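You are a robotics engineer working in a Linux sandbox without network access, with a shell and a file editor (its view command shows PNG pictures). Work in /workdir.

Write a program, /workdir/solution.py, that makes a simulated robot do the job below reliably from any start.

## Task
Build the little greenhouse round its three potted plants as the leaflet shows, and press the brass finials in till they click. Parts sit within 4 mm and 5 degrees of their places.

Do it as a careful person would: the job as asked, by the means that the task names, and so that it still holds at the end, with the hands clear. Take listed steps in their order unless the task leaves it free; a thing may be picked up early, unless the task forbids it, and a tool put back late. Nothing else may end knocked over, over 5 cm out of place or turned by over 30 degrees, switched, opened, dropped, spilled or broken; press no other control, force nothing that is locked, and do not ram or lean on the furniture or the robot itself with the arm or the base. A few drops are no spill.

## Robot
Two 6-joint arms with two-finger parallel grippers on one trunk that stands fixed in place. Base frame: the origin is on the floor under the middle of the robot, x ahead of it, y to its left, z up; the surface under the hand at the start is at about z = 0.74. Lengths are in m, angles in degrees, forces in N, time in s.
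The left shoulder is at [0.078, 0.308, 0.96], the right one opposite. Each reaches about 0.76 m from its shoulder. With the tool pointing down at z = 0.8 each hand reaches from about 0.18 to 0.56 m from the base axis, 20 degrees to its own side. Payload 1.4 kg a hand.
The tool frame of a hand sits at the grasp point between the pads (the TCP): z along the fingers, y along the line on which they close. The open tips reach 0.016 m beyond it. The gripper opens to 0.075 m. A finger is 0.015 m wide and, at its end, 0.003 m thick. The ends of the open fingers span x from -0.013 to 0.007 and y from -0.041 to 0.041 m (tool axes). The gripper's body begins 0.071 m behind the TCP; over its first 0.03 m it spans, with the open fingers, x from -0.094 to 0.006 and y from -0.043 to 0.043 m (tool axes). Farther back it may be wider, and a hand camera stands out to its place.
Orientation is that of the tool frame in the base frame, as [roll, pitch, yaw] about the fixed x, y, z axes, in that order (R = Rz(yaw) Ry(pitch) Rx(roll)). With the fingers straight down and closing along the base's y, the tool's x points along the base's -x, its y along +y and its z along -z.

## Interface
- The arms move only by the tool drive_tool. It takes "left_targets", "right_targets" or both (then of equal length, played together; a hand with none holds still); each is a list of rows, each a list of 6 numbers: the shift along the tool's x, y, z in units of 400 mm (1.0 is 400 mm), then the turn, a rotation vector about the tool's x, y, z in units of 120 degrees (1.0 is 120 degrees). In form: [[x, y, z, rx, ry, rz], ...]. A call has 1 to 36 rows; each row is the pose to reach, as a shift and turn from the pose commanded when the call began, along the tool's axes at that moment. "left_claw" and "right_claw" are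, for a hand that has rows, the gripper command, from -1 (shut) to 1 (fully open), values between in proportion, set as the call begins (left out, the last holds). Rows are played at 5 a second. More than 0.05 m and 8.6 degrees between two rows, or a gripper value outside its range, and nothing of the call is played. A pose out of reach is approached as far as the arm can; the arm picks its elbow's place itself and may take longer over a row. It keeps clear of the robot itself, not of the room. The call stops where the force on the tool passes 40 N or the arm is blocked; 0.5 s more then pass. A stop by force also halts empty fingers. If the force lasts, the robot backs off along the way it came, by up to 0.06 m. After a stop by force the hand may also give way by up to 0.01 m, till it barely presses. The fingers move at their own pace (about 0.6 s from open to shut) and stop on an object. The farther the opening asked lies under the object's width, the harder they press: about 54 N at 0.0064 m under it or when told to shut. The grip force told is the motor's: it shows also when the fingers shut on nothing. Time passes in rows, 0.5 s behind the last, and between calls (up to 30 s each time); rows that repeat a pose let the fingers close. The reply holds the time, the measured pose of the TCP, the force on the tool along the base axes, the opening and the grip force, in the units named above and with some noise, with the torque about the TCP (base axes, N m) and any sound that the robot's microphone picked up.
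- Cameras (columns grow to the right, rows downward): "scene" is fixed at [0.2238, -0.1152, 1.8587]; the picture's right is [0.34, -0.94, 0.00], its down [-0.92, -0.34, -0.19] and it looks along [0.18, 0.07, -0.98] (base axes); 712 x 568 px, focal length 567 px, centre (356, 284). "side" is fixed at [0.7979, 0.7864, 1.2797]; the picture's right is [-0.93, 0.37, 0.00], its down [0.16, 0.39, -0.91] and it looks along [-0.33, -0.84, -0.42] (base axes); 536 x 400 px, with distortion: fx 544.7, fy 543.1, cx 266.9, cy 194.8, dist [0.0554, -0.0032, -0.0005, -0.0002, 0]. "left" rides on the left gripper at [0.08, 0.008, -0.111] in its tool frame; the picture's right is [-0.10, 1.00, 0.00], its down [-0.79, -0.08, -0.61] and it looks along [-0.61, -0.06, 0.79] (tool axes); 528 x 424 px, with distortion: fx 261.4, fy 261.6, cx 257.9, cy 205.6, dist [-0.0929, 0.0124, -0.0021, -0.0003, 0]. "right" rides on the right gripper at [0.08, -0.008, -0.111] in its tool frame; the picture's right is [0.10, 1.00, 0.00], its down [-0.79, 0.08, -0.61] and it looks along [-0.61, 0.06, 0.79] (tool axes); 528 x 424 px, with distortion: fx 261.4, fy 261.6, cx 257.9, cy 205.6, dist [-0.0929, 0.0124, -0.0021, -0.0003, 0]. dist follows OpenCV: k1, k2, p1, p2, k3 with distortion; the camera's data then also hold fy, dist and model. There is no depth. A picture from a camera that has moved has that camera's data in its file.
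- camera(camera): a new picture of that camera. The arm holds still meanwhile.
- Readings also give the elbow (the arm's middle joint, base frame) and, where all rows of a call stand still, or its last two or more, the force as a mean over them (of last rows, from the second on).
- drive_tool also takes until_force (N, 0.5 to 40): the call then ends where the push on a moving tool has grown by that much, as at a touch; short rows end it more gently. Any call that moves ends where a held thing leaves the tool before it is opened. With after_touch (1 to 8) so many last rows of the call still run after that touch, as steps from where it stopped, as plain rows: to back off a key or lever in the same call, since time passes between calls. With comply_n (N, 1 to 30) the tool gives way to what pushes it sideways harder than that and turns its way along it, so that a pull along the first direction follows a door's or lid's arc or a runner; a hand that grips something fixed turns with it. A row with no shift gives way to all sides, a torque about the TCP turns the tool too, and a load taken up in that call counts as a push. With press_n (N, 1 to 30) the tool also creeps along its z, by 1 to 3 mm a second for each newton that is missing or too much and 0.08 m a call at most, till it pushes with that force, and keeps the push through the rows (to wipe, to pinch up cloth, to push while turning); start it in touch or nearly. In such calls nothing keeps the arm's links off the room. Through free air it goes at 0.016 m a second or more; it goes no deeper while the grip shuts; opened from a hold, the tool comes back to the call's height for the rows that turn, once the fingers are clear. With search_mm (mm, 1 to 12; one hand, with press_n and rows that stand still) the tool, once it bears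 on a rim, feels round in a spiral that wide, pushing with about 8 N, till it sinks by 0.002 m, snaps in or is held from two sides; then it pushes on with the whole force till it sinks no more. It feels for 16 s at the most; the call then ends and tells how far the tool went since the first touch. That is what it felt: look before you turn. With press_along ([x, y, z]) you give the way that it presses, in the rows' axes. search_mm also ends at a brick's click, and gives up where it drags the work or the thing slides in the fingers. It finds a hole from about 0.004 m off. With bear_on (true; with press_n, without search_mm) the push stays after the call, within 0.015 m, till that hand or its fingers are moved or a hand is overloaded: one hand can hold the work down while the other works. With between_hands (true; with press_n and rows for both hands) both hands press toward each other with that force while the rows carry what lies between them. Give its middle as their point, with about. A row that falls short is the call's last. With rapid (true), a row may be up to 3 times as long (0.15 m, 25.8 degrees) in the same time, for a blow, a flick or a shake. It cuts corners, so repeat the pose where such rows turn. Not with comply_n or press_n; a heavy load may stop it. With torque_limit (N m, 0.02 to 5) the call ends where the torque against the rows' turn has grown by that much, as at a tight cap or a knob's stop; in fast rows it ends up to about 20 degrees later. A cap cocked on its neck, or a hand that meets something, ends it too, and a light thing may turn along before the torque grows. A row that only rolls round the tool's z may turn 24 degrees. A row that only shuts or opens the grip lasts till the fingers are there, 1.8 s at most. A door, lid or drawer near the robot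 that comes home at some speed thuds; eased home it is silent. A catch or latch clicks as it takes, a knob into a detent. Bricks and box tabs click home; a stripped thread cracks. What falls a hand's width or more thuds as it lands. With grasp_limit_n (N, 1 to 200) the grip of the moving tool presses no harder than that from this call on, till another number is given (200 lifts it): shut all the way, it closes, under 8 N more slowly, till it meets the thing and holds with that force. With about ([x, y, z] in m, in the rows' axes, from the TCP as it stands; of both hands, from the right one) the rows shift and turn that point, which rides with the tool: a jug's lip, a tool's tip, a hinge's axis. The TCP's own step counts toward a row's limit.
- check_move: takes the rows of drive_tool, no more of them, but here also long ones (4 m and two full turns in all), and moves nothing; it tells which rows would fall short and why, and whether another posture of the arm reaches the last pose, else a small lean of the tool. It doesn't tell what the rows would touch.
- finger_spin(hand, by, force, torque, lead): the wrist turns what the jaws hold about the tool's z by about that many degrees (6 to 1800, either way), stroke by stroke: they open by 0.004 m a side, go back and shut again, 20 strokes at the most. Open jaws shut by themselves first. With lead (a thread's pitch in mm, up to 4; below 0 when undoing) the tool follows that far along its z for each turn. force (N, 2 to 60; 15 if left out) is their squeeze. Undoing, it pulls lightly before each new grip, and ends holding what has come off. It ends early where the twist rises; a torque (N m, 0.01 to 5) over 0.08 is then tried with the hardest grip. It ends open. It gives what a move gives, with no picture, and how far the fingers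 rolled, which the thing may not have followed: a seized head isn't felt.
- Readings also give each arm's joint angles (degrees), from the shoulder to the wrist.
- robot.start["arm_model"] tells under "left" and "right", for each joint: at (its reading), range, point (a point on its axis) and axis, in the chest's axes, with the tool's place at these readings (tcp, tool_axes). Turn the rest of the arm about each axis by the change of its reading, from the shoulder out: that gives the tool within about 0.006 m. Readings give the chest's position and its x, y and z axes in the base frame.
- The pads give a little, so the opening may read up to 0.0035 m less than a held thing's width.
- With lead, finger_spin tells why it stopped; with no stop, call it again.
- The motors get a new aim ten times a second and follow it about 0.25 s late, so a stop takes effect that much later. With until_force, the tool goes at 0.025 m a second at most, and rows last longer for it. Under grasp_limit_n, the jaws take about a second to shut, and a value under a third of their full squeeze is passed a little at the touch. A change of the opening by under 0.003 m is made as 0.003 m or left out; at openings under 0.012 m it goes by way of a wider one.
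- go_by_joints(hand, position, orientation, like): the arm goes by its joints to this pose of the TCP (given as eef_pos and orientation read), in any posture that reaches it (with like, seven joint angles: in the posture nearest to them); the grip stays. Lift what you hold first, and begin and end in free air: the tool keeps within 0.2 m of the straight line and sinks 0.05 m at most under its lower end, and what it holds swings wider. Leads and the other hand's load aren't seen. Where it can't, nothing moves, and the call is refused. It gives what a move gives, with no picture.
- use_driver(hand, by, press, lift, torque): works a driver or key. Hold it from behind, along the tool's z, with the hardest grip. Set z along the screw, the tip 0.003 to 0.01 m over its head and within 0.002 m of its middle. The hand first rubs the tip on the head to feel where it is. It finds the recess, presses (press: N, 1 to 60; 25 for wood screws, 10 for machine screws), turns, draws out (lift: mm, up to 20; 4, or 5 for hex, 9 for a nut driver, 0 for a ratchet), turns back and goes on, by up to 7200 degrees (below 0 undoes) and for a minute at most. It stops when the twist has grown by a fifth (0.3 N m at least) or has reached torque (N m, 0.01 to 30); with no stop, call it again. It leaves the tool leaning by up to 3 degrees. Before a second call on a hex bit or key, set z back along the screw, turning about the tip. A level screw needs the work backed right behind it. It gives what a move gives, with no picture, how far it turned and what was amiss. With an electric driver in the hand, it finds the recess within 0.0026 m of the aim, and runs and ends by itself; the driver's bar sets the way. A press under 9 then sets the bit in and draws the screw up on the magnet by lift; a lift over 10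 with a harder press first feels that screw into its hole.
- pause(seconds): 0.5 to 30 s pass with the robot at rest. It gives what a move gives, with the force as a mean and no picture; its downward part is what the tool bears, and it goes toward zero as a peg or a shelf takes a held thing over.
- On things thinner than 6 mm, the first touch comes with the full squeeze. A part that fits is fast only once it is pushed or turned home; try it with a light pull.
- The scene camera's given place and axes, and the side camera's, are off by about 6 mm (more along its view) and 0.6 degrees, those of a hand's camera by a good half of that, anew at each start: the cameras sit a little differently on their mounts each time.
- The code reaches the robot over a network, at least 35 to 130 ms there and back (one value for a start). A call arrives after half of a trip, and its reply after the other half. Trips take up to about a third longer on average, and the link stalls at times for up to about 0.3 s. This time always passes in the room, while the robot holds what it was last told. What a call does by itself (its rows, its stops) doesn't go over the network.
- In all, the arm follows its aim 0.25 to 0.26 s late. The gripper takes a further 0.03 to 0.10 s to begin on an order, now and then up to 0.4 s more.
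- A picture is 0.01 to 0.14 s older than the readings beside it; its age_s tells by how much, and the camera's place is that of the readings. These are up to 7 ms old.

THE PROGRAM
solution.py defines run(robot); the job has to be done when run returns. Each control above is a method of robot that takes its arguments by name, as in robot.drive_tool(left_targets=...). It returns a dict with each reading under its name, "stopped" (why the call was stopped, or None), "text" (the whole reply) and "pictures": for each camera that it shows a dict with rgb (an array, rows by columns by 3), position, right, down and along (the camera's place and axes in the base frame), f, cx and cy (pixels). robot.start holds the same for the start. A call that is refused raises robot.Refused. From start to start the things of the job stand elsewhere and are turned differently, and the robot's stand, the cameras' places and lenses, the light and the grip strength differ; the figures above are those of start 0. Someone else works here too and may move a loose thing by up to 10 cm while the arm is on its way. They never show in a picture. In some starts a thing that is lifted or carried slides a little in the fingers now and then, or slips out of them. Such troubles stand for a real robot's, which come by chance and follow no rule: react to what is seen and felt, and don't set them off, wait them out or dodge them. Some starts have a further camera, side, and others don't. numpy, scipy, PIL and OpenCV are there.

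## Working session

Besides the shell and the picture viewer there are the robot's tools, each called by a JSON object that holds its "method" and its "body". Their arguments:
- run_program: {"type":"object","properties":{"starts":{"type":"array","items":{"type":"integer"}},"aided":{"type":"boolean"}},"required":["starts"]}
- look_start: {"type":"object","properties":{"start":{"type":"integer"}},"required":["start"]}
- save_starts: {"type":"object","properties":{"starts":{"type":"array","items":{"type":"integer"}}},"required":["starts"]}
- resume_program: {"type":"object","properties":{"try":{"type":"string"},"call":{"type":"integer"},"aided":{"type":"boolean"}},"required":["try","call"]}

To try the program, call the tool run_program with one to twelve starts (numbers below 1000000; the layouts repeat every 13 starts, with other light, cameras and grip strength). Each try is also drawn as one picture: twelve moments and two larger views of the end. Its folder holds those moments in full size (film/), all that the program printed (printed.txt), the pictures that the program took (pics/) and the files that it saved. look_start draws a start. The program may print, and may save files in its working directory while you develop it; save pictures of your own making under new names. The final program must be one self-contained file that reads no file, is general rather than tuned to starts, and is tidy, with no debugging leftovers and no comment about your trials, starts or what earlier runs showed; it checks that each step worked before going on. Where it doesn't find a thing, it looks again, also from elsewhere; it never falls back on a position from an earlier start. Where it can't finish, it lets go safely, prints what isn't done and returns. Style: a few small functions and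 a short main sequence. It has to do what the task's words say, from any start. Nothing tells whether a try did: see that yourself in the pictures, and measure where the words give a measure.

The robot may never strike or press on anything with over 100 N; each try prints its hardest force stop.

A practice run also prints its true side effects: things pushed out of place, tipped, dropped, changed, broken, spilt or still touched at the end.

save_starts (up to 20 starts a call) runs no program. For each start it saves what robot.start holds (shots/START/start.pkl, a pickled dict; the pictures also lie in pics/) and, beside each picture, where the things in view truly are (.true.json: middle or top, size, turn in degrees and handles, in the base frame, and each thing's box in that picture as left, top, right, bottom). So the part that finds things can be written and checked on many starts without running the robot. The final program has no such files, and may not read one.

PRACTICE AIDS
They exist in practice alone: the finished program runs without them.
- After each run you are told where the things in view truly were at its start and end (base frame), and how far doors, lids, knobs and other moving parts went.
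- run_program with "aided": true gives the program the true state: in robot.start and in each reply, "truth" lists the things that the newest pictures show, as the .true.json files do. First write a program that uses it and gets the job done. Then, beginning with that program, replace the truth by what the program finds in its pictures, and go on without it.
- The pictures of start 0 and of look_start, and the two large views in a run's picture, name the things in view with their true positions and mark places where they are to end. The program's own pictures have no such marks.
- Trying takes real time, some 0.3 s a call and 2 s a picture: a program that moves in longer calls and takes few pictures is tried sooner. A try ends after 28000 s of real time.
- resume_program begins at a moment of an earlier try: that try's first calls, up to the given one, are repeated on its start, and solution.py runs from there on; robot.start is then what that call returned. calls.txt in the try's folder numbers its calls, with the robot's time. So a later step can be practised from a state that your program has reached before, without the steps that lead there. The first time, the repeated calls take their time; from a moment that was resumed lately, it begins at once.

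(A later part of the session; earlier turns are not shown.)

{"method": "run_program", "body": {"starts": [116,117,118,119,120,121]}}

```text
start 116: the program ran to its end; ended at 1927 s after 1077 calls; force stops 0; side effects: none; picture: runs/048_start116/film.png
truly, at the start (base frame, m): small aloe pot middle [0.415, -0.11, 0.778], turned -131.0 degrees; small moss pot middle [0.414, 0.098, 0.778], turned -69.0 degrees; small houseleek pot middle [0.326, -0.069, 0.769], turned -41.0 degrees; corner post middle [0.66, 0.35, 0.816], turned -90.0 degrees; corner post middle [0.6, 0.35, 0.816], turned -90.0 degrees; corner post middle [0.54, 0.35, 0.816], turned -90.0 degrees; corner post middle [0.48, 0.35, 0.816], turned -90.0 degrees; wide pane middle [0.67, 0.21, 0.798], turned -90.0 degrees; narrow pane middle [0.566, 0.21, 0.798], turned -90.0 degrees; wide pane middle [0.618, 0.21, 0.798], turned -90.0 degrees; narrow pane middle [0.514, 0.21, 0.798], turned -90.0 degrees; eaves frame middle [0.621, -0.232, 0.755], turned 80.0 degrees; ridge bar middle [0.429, -0.38, 0.758], turned -18.0 degrees; gable middle [0.455, 0.21, 0.776], turned -90.0 degrees; roof pane middle [0.483, -0.245, 0.758], turned 94.0 degrees; gable middle [0.395, 0.21, 0.776], turned -90.0 degrees
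truly, at the end (base frame, m): small aloe pot middle [0.548, 0.039, 0.799], turned -54.0 degrees; small moss pot middle [0.549, -0.008, 0.799], turned -82.0 degrees; small houseleek pot middle [0.549, -0.056, 0.799], turned 124.0 degrees; corner post middle [0.505, -0.089, 0.82], turned -89.0 degrees; corner post middle [0.597, -0.087, 0.82], turned -89.0 degrees; corner post middle [0.503, 0.072, 0.82], turned -179.0 degrees; corner post middle [0.595, 0.073, 0.82], turned 1.0 degrees; wide pane middle [0.504, -0.008, 0.819], turned -89.0 degrees; narrow pane middle [0.551, -0.087, 0.819], turned -179.0 degrees; wide pane middle [0.596, -0.006, 0.819], turned -89.0 degrees; narrow pane middle [0.548, 0.073, 0.819], turned 1.0 degrees; eaves frame middle [0.551, -0.008, 0.876], turned 91.0 degrees; ridge bar middle [0.551, -0.008, 0.921], turned -89.0 degrees; gable middle [0.552, -0.074, 0.899], turned -179.0 degrees; roof pane middle [0.511, -0.009, 0.916], turned 91.0 degrees; gable middle [0.55, 0.058, 0.899], turned 1.0 degrees
A setback: no clear way for the right arm.
The greenhouse is built.

start 117: the program ran to its end; ended at 1950 s after 1114 calls; force stops 0; side effects: none; picture: runs/048_start117/film.png
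truly, at the start (base frame, m): small aloe pot middle [0.428, -0.05, 0.778], turned -70.0 degrees; small moss pot middle [0.546, 0.198, 0.778], turned 32.0 degrees; small houseleek pot middle [0.428, -0.193, 0.778], turned -149.0 degrees; corner post middle [0.66, 0.25, 0.816], turned -90.0 degrees; corner post middle [0.6, 0.25, 0.816], turned -90.0 degrees; corner post middle [0.54, 0.25, 0.816], turned -90.0 degrees; corner post middle [0.48, 0.25, 0.816], turned -90.0 degrees; wide pane middle [0.67, 0.11, 0.798], turned -90.0 degrees; narrow pane middle [0.566, 0.11, 0.798], turned -90.0 degrees; wide pane middle [0.618, 0.11, 0.798], turned -90.0 degrees; narrow pane middle [0.514, 0.11, 0.798], turned -90.0 degrees; eaves frame middle [0.625, -0.37, 0.755], turned -90.0 degrees; ridge bar middle [0.447, -0.475, 0.758], turned 0.0 degrees; gable middle [0.455, 0.11, 0.776], turned -90.0 degrees; roof pane middle [0.495, -0.34, 0.758], turned -90.0 degrees; gable middle [0.395, 0.11, 0.776], turned -90.0 degrees
truly, at the end (base frame, m): small aloe pot middle [0.553, -0.065, 0.799], turned -97.0 degrees; small moss pot middle [0.554, -0.114, 0.799], turned 123.0 degrees; small houseleek pot middle [0.554, -0.161, 0.799], turned -103.0 degrees; corner post middle [0.509, -0.033, 0.82], turned -90.0 degrees; corner post middle [0.601, -0.033, 0.82], turned -90.0 degrees; corner post middle [0.51, -0.193, 0.82], turned -90.0 degrees; corner post middle [0.602, -0.193, 0.82], turned -180.0 degrees; wide pane middle [0.509, -0.113, 0.819], turned -90.0 degrees; narrow pane middle [0.556, -0.033, 0.819], turned -180.0 degrees; wide pane middle [0.601, -0.112, 0.819], turned -90.0 degrees; narrow pane middle [0.556, -0.193, 0.819], turned -180.0 degrees; eaves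 frame middle [0.555, -0.113, 0.876], turned -90.0 degrees; ridge bar middle [0.556, -0.112, 0.921], turned 90.0 degrees; gable middle [0.556, -0.178, 0.899], turned -180.0 degrees; roof pane middle [0.516, -0.112, 0.916], turned -90.0 degrees; gable middle [0.555, -0.046, 0.899], turned -180.0 degrees
A setback: no clear way for the left arm.
The greenhouse is built.

start 118: the program ran to its end; ended at 1778 s after 1055 calls; force stops 0; side effects: none; picture: runs/048_start118/film.png
truly, at the start (base frame, m): small aloe pot middle [0.343, -0.107, 0.778], turned -30.0 degrees; small moss pot middle [0.261, 0.081, 0.778], turned -154.0 degrees; small houseleek pot middle [0.302, -0.008, 0.778], turned 85.0 degrees; corner post middle [0.56, 0.35, 0.816], turned -90.0 degrees; corner post middle [0.5, 0.35, 0.816], turned -90.0 degrees; corner post middle [0.44, 0.35, 0.816], turned -90.0 degrees; corner post middle [0.38, 0.35, 0.816], turned -90.0 degrees; wide pane middle [0.57, 0.21, 0.798], turned -90.0 degrees; narrow pane middle [0.466, 0.21, 0.798], turned -90.0 degrees; wide pane middle [0.518, 0.21, 0.798], turned -90.0 degrees; narrow pane middle [0.414, 0.21, 0.798], turned -90.0 degrees; eaves frame middle [0.525, -0.27, 0.755], turned -90.0 degrees; ridge bar middle [0.347, -0.375, 0.758], turned 0.0 degrees; gable middle [0.355, 0.21, 0.776], turned -90.0 degrees; roof pane middle [0.395, -0.24, 0.758], turned -90.0 degrees; gable middle [0.295, 0.21, 0.776], turned -90.0 degrees
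truly, at the end (base frame, m): small aloe pot middle [0.452, 0.038, 0.799], turned -73.0 degrees; small moss pot middle [0.454, -0.01, 0.799], turned -168.0 degrees; small houseleek pot middle [0.455, -0.057, 0.799], turned 102.0 degrees; corner post middle [0.407, 0.07, 0.82], turned -90.0 degrees; corner post middle [0.499, 0.07, 0.82], turned -90.0 degrees; corner post middle [0.5, -0.09, 0.82], turned -90.0 degrees; corner post middle [0.408, -0.091, 0.82], turned -180.0 degrees; wide pane middle [0.408, -0.01, 0.819], turned -89.0 degrees; narrow pane middle [0.454, -0.091, 0.819], turned 0.0 degrees; wide pane middle [0.5, -0.009, 0.819], turned -89.0 degrees; narrow pane middle [0.453, 0.07, 0.819], turned 0.0 degrees; eaves frame middle [0.454, -0.01, 0.876], turned 90.0 degrees; ridge bar middle [0.454, -0.011, 0.921], turned 91.0 degrees; gable middle [0.455, -0.076, 0.899], turned -179.0 degrees; roof pane middle [0.494, -0.011, 0.916], turned -90.0 degrees; gable middle [0.454, 0.056, 0.899], turned 0.0 degrees
The greenhouse is built.

start 119: the program ran to its end; ended at 1950 s after 1132 calls; force stops 0; side effects: none; picture: runs/048_start119/film.png
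truly, at the start (base frame, m): small aloe pot middle [0.392, -0.155, 0.778], turned -53.0 degrees; small moss pot middle [0.378, -0.072, 0.778], turned 31.0 degrees; small houseleek pot middle [0.297, -0.145, 0.778], turned -144.0 degrees; corner post middle [0.61, 0.25, 0.816], turned -90.0 degrees; corner post middle [0.55, 0.25, 0.816], turned -90.0 degrees; corner post middle [0.49, 0.25, 0.816], turned -90.0 degrees; corner post middle [0.43, 0.25, 0.816], turned -90.0 degrees; wide pane middle [0.62, 0.11, 0.798], turned -90.0 degrees; narrow pane middle [0.516, 0.11, 0.798], turned -90.0 degrees; wide pane middle [0.568, 0.11, 0.798], turned -90.0 degrees; narrow pane middle [0.464, 0.11, 0.798], turned -90.0 degrees; eaves frame middle [0.651, -0.421, 0.755], turned -10.0 degrees; ridge bar middle [0.276, -0.294, 0.749], turned 96.0 degrees; gable middle [0.405, 0.11, 0.776], turned -90.0 degrees; roof pane middle [0.492, -0.321, 0.758], turned 81.0 degrees; gable middle [0.345, 0.11, 0.776], turned -90.0 degrees
truly, at the end (base frame, m): small aloe pot middle [0.498, -0.06, 0.799], turned -6.0 degrees; small moss pot middle [0.498, -0.11, 0.799], turned -90.0 degrees; small houseleek pot middle [0.498, -0.158, 0.799], turned -157.0 degrees; corner post middle [0.452, -0.029, 0.82], turned -179.0 degrees; corner post middle [0.544, -0.028, 0.82], turned 1.0 degrees; corner post middle [0.454, -0.19, 0.82], turned -89.0 degrees; corner post middle [0.546, -0.188, 0.82], turned -90.0 degrees; wide pane middle [0.453, -0.109, 0.819], turned -89.0 degrees; narrow pane middle [0.498, -0.029, 0.819], turned 1.0 degrees; wide pane middle [0.546, -0.108, 0.819], turned -89.0 degrees; narrow pane middle [0.501, -0.188, 0.819], turned -179.0 degrees; eaves frame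 middle [0.5, -0.109, 0.876], turned 91.0 degrees; ridge bar middle [0.5, -0.108, 0.921], turned -89.0 degrees; gable middle [0.501, -0.175, 0.899], turned -179.0 degrees; roof pane middle [0.461, -0.109, 0.916], turned 91.0 degrees; gable middle [0.499, -0.042, 0.899], turned -179.0 degrees
The greenhouse is built.

start 120: the program ran to its end; ended at 1941 s after 1173 calls; force stops 0; side effects: none; picture: runs/048_start120/film.png
truly, at the start (base frame, m): small aloe pot middle [0.325, -0.042, 0.769], turned 122.0 degrees; small moss pot middle [0.35, 0.262, 0.778], turned -89.0 degrees; small houseleek pot middle [0.405, -0.034, 0.778], turned 113.0 degrees; corner post middle [0.66, 0.4, 0.816], turned -90.0 degrees; corner post middle [0.6, 0.4, 0.816], turned -90.0 degrees; corner post middle [0.54, 0.4, 0.816], turned -90.0 degrees; corner post middle [0.48, 0.4, 0.816], turned -90.0 degrees; wide pane middle [0.67, 0.26, 0.798], turned -90.0 degrees; narrow pane middle [0.566, 0.26, 0.798], turned -90.0 degrees; wide pane middle [0.618, 0.26, 0.798], turned -90.0 degrees; narrow pane middle [0.514, 0.26, 0.798], turned -90.0 degrees; eaves frame middle [0.637, -0.274, 0.755], turned 3.0 degrees; ridge bar middle [0.42, -0.321, 0.758], turned -3.0 degrees; gable middle [0.455, 0.26, 0.776], turned -90.0 degrees; roof pane middle [0.495, -0.19, 0.758], turned -90.0 degrees; gable middle [0.395, 0.26, 0.776], turned -90.0 degrees
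truly, at the end (base frame, m): small aloe pot middle [0.551, 0.088, 0.799], turned 111.0 degrees; small moss pot middle [0.552, 0.041, 0.799], turned -90.0 degrees; small houseleek pot middle [0.554, -0.007, 0.799], turned 71.0 degrees; corner post middle [0.507, 0.12, 0.82], turned 1.0 degrees; corner post middle [0.601, -0.039, 0.82], turned -89.0 degrees; corner post middle [0.599, 0.121, 0.82], turned -89.0 degrees; corner post middle [0.509, -0.04, 0.82], turned -89.0 degrees; wide pane middle [0.507, 0.041, 0.819], turned -89.0 degrees; narrow pane middle [0.554, -0.04, 0.819], turned 1.0 degrees; wide pane middle [0.6, 0.041, 0.819], turned -89.0 degrees; narrow pane middle [0.552, 0.121, 0.819], turned 1.0 degrees; eaves frame middle [0.554, 0.041, 0.876], turned 91.0 degrees; ridge bar middle [0.554, 0.041, 0.921], turned -89.0 degrees; gable middle [0.554, 0.107, 0.899], turned 1.0 degrees; roof pane middle [0.515, 0.04, 0.916], turned -89.0 degrees; gable middle [0.555, -0.025, 0.899], turned -179.0 degrees
The greenhouse is built.

start 121: the program ran to its end; ended at 1942 s after 1131 calls; force stops 0; side effects: none; picture: runs/048_start121/film.png
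truly, at the start (base frame, m): small aloe pot middle [0.358, -0.1, 0.778], turned -91.0 degrees; small moss pot middle [0.226, -0.097, 0.769], turned -84.0 degrees; small houseleek pot middle [0.248, 0.111, 0.778], turned 76.0 degrees; corner post middle [0.56, 0.3, 0.816], turned -90.0 degrees; corner post middle [0.5, 0.3, 0.816], turned -90.0 degrees; corner post middle [0.44, 0.3, 0.816], turned -90.0 degrees; corner post middle [0.38, 0.3, 0.816], turned -90.0 degrees; wide pane middle [0.57, 0.16, 0.798], turned -90.0 degrees; narrow pane middle [0.466, 0.16, 0.798], turned -90.0 degrees; wide pane middle [0.518, 0.16, 0.798], turned -90.0 degrees; narrow pane middle [0.414, 0.16, 0.798], turned -90.0 degrees; eaves frame middle [0.525, -0.32, 0.755], turned -90.0 degrees; ridge bar middle [0.347, -0.425, 0.758], turned 0.0 degrees; gable middle [0.355, 0.16, 0.776], turned -90.0 degrees; roof pane middle [0.42, -0.281, 0.758], turned 86.0 degrees; gable middle [0.295, 0.16, 0.776], turned -90.0 degrees
truly, at the end (base frame, m): small aloe pot middle [0.454, -0.014, 0.799], turned 29.0 degrees; small moss pot middle [0.452, -0.061, 0.799], turned 67.0 degrees; small houseleek pot middle [0.454, -0.11, 0.799], turned -15.0 degrees; corner post middle [0.407, 0.018, 0.82], turned -89.0 degrees; corner post middle [0.5, 0.019, 0.82], turned -180.0 degrees; corner post middle [0.501, -0.141, 0.82], turned -89.0 degrees; corner post middle [0.409, -0.142, 0.82], turned 91.0 degrees; wide pane middle [0.5, -0.061, 0.819], turned -89.0 degrees; narrow pane middle [0.453, 0.019, 0.819], turned 0.0 degrees; wide pane middle [0.408, -0.062, 0.819], turned -89.0 degrees; narrow pane middle [0.455, -0.141, 0.819], turned -180.0 degrees; eaves frame middle [0.455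, -0.062, 0.876], turned 91.0 degrees; ridge bar middle [0.455, -0.061, 0.921], turned 91.0 degrees; gable middle [0.454, 0.004, 0.899], turned -179.0 degrees; roof pane middle [0.494, -0.062, 0.916], turned 91.0 degrees; gable middle [0.456, -0.127, 0.899], turned -179.0 degrees
A setback: the finial has slipped out.
A setback: the fingers do not get round the finial.
The greenhouse is built.
```

```bash
cd /workdir && cat dev/q44.py && python dev/q44.py 048; cmp solution.py dev/final_048.py && echo same; for d in runs/048_start* runs/046_start11[2-5]; do echo "$d: $(tr '\n' ' ' < $d/printed.txt)"; done
```

```text
import cv2,glob,json,sys,re,numpy as np
run=sys.argv[1]; tiles=[]
for d in sorted(glob.glob(f'runs/{run}_start*'),key=lambda s:int(s.split('start')[1])):
    f=max(glob.glob(d+'/pics/*_scene.png'),key=lambda s:int(s.split('/')[-1].split('_')[0]))
    j=json.load(open(f[:-3]+'json')); im=cv2.imread(f)
    st=int(d.split('start')[1]); O=[(.56,-.115),(.46,-.015),(.51,-.115),(.56,.035),(.46,-.065),(.51,-.015),(.56,-.015),(.56,-.065),(.51,-.065),(.46,.035),(.56,.035),(.51,.035),(.56,-.015)][st%13]
    p=np.array([O[0]-.007,O[1]+.005,.88])-j['position']; z=p@j['along']
    u,v=j['cx']+j['f']*(p@j['right'])/z, j['cy']+j['f']*(p@j['down'])/z
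    s=320/(0.26*j['f']/z)
    t=cv2.warpAffine(im,np.array([[s,0,160-s*u],[0,s,160-s*v]]),(320,320),flags=cv2.INTER_CUBIC)
    cv2.putText(t,str(st),(4,20),0,.7,(0,255,255),2); tiles.append(t)
while len(tiles)%4: tiles.append(0*tiles[0])
cv2.imwrite('/tmp/a.jpg',np.vstack([np.hstack(tiles[i:i+4]) for i in range(0,len(tiles),4)]),[1,92])
same
runs/048_start116: A setback: no clear way for the right arm. The greenhouse is built. 
runs/048_start117: A setback: no clear way for the left arm. The greenhouse is built. 
runs/048_start118: The greenhouse is built. 
runs/048_start119: The greenhouse is built. 
runs/048_start120: The greenhouse is built. 
runs/048_start121: A setback: the finial has slipped out. A setback: the fingers do not get round the finial. The greenhouse is built. 
runs/046_start112: The greenhouse is built. 
runs/046_start113: The greenhouse is built. 
runs/046_start114: The greenhouse is built. 
runs/046_start115: A setback: the eaves has slipped out. The greenhouse is built. 
```

View /tmp/a.jpg

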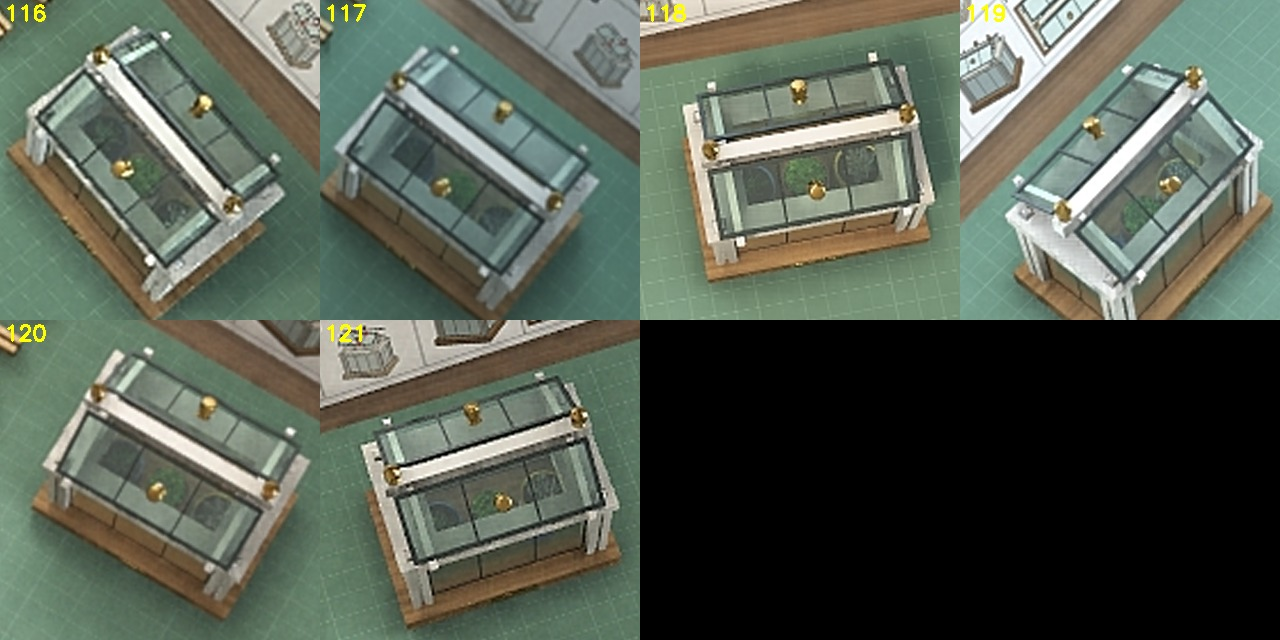

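{"method": "run_program", "body": {"starts": [122,123,124,125]}}

```text
start 122: the program ran to its end; ended at 1891 s after 1043 calls; force stops 0; side effects: none; picture: runs/049_start122/film.png
truly, at the start (base frame, m): small aloe pot middle [0.368, -0.23, 0.778], turned -20.0 degrees; small moss pot middle [0.277, 0.371, 0.769], turned 80.0 degrees; small houseleek pot middle [0.539, -0.196, 0.778], turned -105.0 degrees; corner post middle [0.61, 0.35, 0.816], turned -90.0 degrees; corner post middle [0.55, 0.35, 0.816], turned -90.0 degrees; corner post middle [0.49, 0.35, 0.816], turned -90.0 degrees; corner post middle [0.43, 0.35, 0.816], turned -90.0 degrees; wide pane middle [0.62, 0.21, 0.798], turned -90.0 degrees; narrow pane middle [0.516, 0.21, 0.798], turned -90.0 degrees; wide pane middle [0.568, 0.21, 0.798], turned -90.0 degrees; narrow pane middle [0.464, 0.21, 0.798], turned -90.0 degrees; eaves frame middle [0.583, -0.306, 0.755], turned 179.0 degrees; ridge bar middle [0.473, -0.403, 0.758], turned -3.0 degrees; gable middle [0.405, 0.21, 0.776], turned -90.0 degrees; roof pane middle [0.445, -0.24, 0.758], turned -90.0 degrees; gable middle [0.345, 0.21, 0.776], turned -90.0 degrees
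truly, at the end (base frame, m): small aloe pot middle [0.504, 0.037, 0.799], turned 131.0 degrees; small moss pot middle [0.505, -0.01, 0.799], turned 65.0 degrees; small houseleek pot middle [0.506, -0.06, 0.799], turned -44.0 degrees; corner post middle [0.459, 0.069, 0.82], turned -180.0 degrees; corner post middle [0.551, 0.07, 0.82], turned -90.0 degrees; corner post middle [0.552, -0.09, 0.82], turned -90.0 degrees; corner post middle [0.46, -0.091, 0.82], turned 90.0 degrees; wide pane middle [0.459, -0.01, 0.819], turned -90.0 degrees; narrow pane middle [0.507, -0.09, 0.819], turned 0.0 degrees; wide pane middle [0.552, -0.01, 0.819], turned -90.0 degrees; narrow pane middle [0.505, 0.07, 0.819], turned 0.0 degrees; eaves frame middle [0.506, -0.011, 0.876], turned -90.0 degrees; ridge bar middle [0.506, -0.011, 0.921], turned 90.0 degrees; gable middle [0.506, 0.055, 0.899], turned 0.0 degrees; roof pane middle [0.466, -0.011, 0.916], turned -90.0 degrees; gable middle [0.506, -0.077, 0.899], turned -180.0 degrees
The greenhouse is built.

start 123: the program ran to its end; ended at 1966 s after 1135 calls; force stops 0; side effects: none; picture: runs/049_start123/film.png
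truly, at the start (base frame, m): small aloe pot middle [0.4, -0.362, 0.778], turned 67.0 degrees; small moss pot middle [0.421, 0.039, 0.778], turned -159.0 degrees; small houseleek pot middle [0.328, -0.014, 0.769], turned -11.0 degrees; corner post middle [0.66, 0.35, 0.816], turned -90.0 degrees; corner post middle [0.6, 0.35, 0.816], turned -90.0 degrees; corner post middle [0.54, 0.35, 0.816], turned -90.0 degrees; corner post middle [0.48, 0.35, 0.816], turned -90.0 degrees; wide pane middle [0.67, 0.21, 0.798], turned -90.0 degrees; narrow pane middle [0.566, 0.21, 0.798], turned -90.0 degrees; wide pane middle [0.618, 0.21, 0.798], turned -90.0 degrees; narrow pane middle [0.514, 0.21, 0.798], turned -90.0 degrees; eaves frame middle [0.625, -0.27, 0.755], turned -90.0 degrees; ridge bar middle [0.472, -0.414, 0.758], turned -2.0 degrees; gable middle [0.455, 0.21, 0.776], turned -90.0 degrees; roof pane middle [0.495, -0.24, 0.758], turned -90.0 degrees; gable middle [0.395, 0.21, 0.776], turned -90.0 degrees
truly, at the end (base frame, m): small aloe pot middle [0.556, 0.042, 0.799], turned 142.0 degrees; small moss pot middle [0.554, -0.007, 0.799], turned 113.0 degrees; small houseleek pot middle [0.555, -0.056, 0.799], turned -26.0 degrees; corner post middle [0.509, 0.072, 0.82], turned 0.0 degrees; corner post middle [0.602, -0.087, 0.82], turned -90.0 degrees; corner post middle [0.601, 0.073, 0.82], turned 0.0 degrees; corner post middle [0.51, -0.087, 0.82], turned -90.0 degrees; wide pane middle [0.601, -0.006, 0.819], turned -90.0 degrees; narrow pane middle [0.555, 0.073, 0.819], turned 1.0 degrees; wide pane middle [0.509, -0.007, 0.819], turned -90.0 degrees; narrow pane middle [0.555, -0.087, 0.819], turned -180.0 degrees; eaves frame middle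 [0.556, -0.007, 0.876], turned -90.0 degrees; ridge bar middle [0.556, -0.007, 0.921], turned -89.0 degrees; gable middle [0.555, 0.059, 0.899], turned 0.0 degrees; roof pane middle [0.517, -0.006, 0.916], turned -89.0 degrees; gable middle [0.557, -0.073, 0.899], turned -180.0 degrees
The greenhouse is built.

start 124: the program ran to its end; ended at 1898 s after 1052 calls; force stops 0; side effects: none; picture: runs/049_start124/film.png
truly, at the start (base frame, m): small aloe pot middle [0.346, -0.104, 0.778], turned 27.0 degrees; small moss pot middle [0.37, 0.023, 0.778], turned -115.0 degrees; small houseleek pot middle [0.452, -0.066, 0.778], turned 154.0 degrees; corner post middle [0.66, 0.3, 0.816], turned -90.0 degrees; corner post middle [0.6, 0.3, 0.816], turned -90.0 degrees; corner post middle [0.54, 0.3, 0.816], turned -90.0 degrees; corner post middle [0.48, 0.3, 0.816], turned -90.0 degrees; wide pane middle [0.67, 0.16, 0.798], turned -90.0 degrees; narrow pane middle [0.566, 0.16, 0.798], turned -90.0 degrees; wide pane middle [0.618, 0.16, 0.798], turned -90.0 degrees; narrow pane middle [0.514, 0.16, 0.798], turned -90.0 degrees; eaves frame middle [0.652, -0.376, 0.755], turned 93.0 degrees; ridge bar middle [0.447, -0.425, 0.758], turned 0.0 degrees; gable middle [0.455, 0.16, 0.776], turned -90.0 degrees; roof pane middle [0.526, -0.219, 0.758], turned 173.0 degrees; gable middle [0.395, 0.16, 0.776], turned -90.0 degrees
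truly, at the end (base frame, m): small aloe pot middle [0.551, -0.011, 0.799], turned 74.0 degrees; small moss pot middle [0.553, -0.056, 0.799], turned 171.0 degrees; small houseleek pot middle [0.551, -0.106, 0.799], turned 112.0 degrees; corner post middle [0.505, 0.022, 0.82], turned 1.0 degrees; corner post middle [0.597, 0.023, 0.82], turned -89.0 degrees; corner post middle [0.507, -0.138, 0.82], turned -89.0 degrees; corner post middle [0.599, -0.137, 0.82], turned -179.0 degrees; wide pane middle [0.506, -0.057, 0.819], turned -89.0 degrees; narrow pane middle [0.55, 0.023, 0.819], turned 1.0 degrees; wide pane middle [0.598, -0.056, 0.819], turned -89.0 degrees; narrow pane middle [0.552, -0.137, 0.819], turned -179.0 degrees; eaves frame middle [0.553, -0.057, 0.876], turned 91.0 degrees; ridge bar middle [0.553, -0.057, 0.921], turned 91.0 degrees; gable middle [0.554, -0.123, 0.899], turned -179.0 degrees; roof pane middle [0.514, -0.056, 0.916], turned -89.0 degrees; gable middle [0.552, 0.009, 0.899], turned 1.0 degrees
The greenhouse is built.

start 125: the program ran to its end; ended at 1901 s after 1067 calls; force stops 0; side effects: none; picture: runs/049_start125/film.png
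truly, at the start (base frame, m): small aloe pot middle [0.275, -0.035, 0.769], turned -112.0 degrees; small moss pot middle [0.366, 0.05, 0.778], turned -149.0 degrees; small houseleek pot middle [0.554, -0.215, 0.778], turned -91.0 degrees; corner post middle [0.61, 0.3, 0.816], turned -90.0 degrees; corner post middle [0.55, 0.3, 0.816], turned -90.0 degrees; corner post middle [0.49, 0.3, 0.816], turned -90.0 degrees; corner post middle [0.43, 0.3, 0.816], turned -90.0 degrees; wide pane middle [0.62, 0.16, 0.798], turned -90.0 degrees; narrow pane middle [0.516, 0.16, 0.798], turned -90.0 degrees; wide pane middle [0.568, 0.16, 0.798], turned -90.0 degrees; narrow pane middle [0.464, 0.16, 0.798], turned -90.0 degrees; eaves frame middle [0.57, -0.371, 0.755], turned -96.0 degrees; ridge bar middle [0.397, -0.425, 0.758], turned 0.0 degrees; gable middle [0.405, 0.16, 0.776], turned -90.0 degrees; roof pane middle [0.445, -0.29, 0.758], turned -90.0 degrees; gable middle [0.345, 0.16, 0.776], turned -90.0 degrees
truly, at the end (base frame, m): small aloe pot middle [0.502, -0.011, 0.799], turned -140.0 degrees; small moss pot middle [0.502, -0.06, 0.799], turned 120.0 degrees; small houseleek pot middle [0.502, -0.108, 0.799], turned -91.0 degrees; corner post middle [0.457, 0.02, 0.82], turned -180.0 degrees; corner post middle [0.549, 0.02, 0.82], turned -90.0 degrees; corner post middle [0.458, -0.14, 0.82], turned -90.0 degrees; corner post middle [0.55, -0.14, 0.82], turned -90.0 degrees; wide pane middle [0.458, -0.059, 0.819], turned -90.0 degrees; narrow pane middle [0.503, 0.02, 0.819], turned 0.0 degrees; wide pane middle [0.549, -0.059, 0.819], turned -90.0 degrees; narrow pane middle [0.505, -0.14, 0.819], turned -180.0 degrees; eaves frame middle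 [0.504, -0.059, 0.876], turned -90.0 degrees; ridge bar middle [0.504, -0.059, 0.921], turned 91.0 degrees; gable middle [0.505, -0.125, 0.899], turned -180.0 degrees; roof pane middle [0.464, -0.059, 0.916], turned -89.0 degrees; gable middle [0.503, 0.007, 0.899], turned 0.0 degrees
The greenhouse is built.
```

```bash
cd /workdir && python dev/q44.py 049; cmp solution.py dev/final_048.py && echo same
```

```text
same
```

View /tmp/a.jpg

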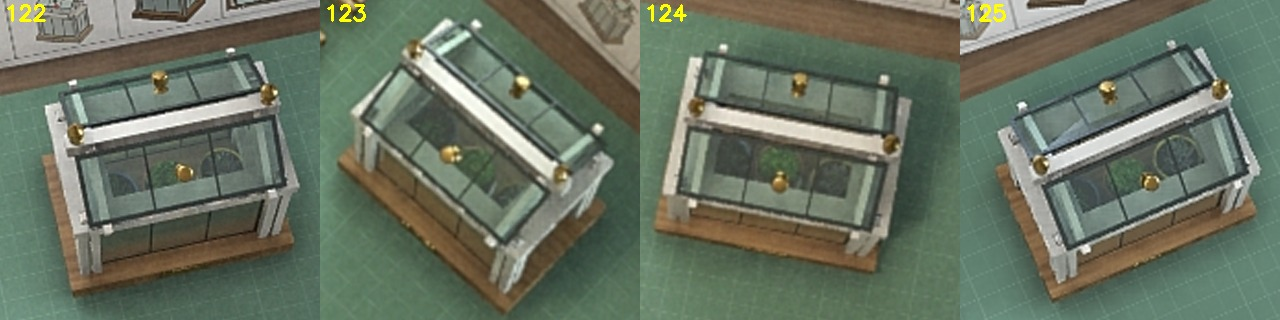

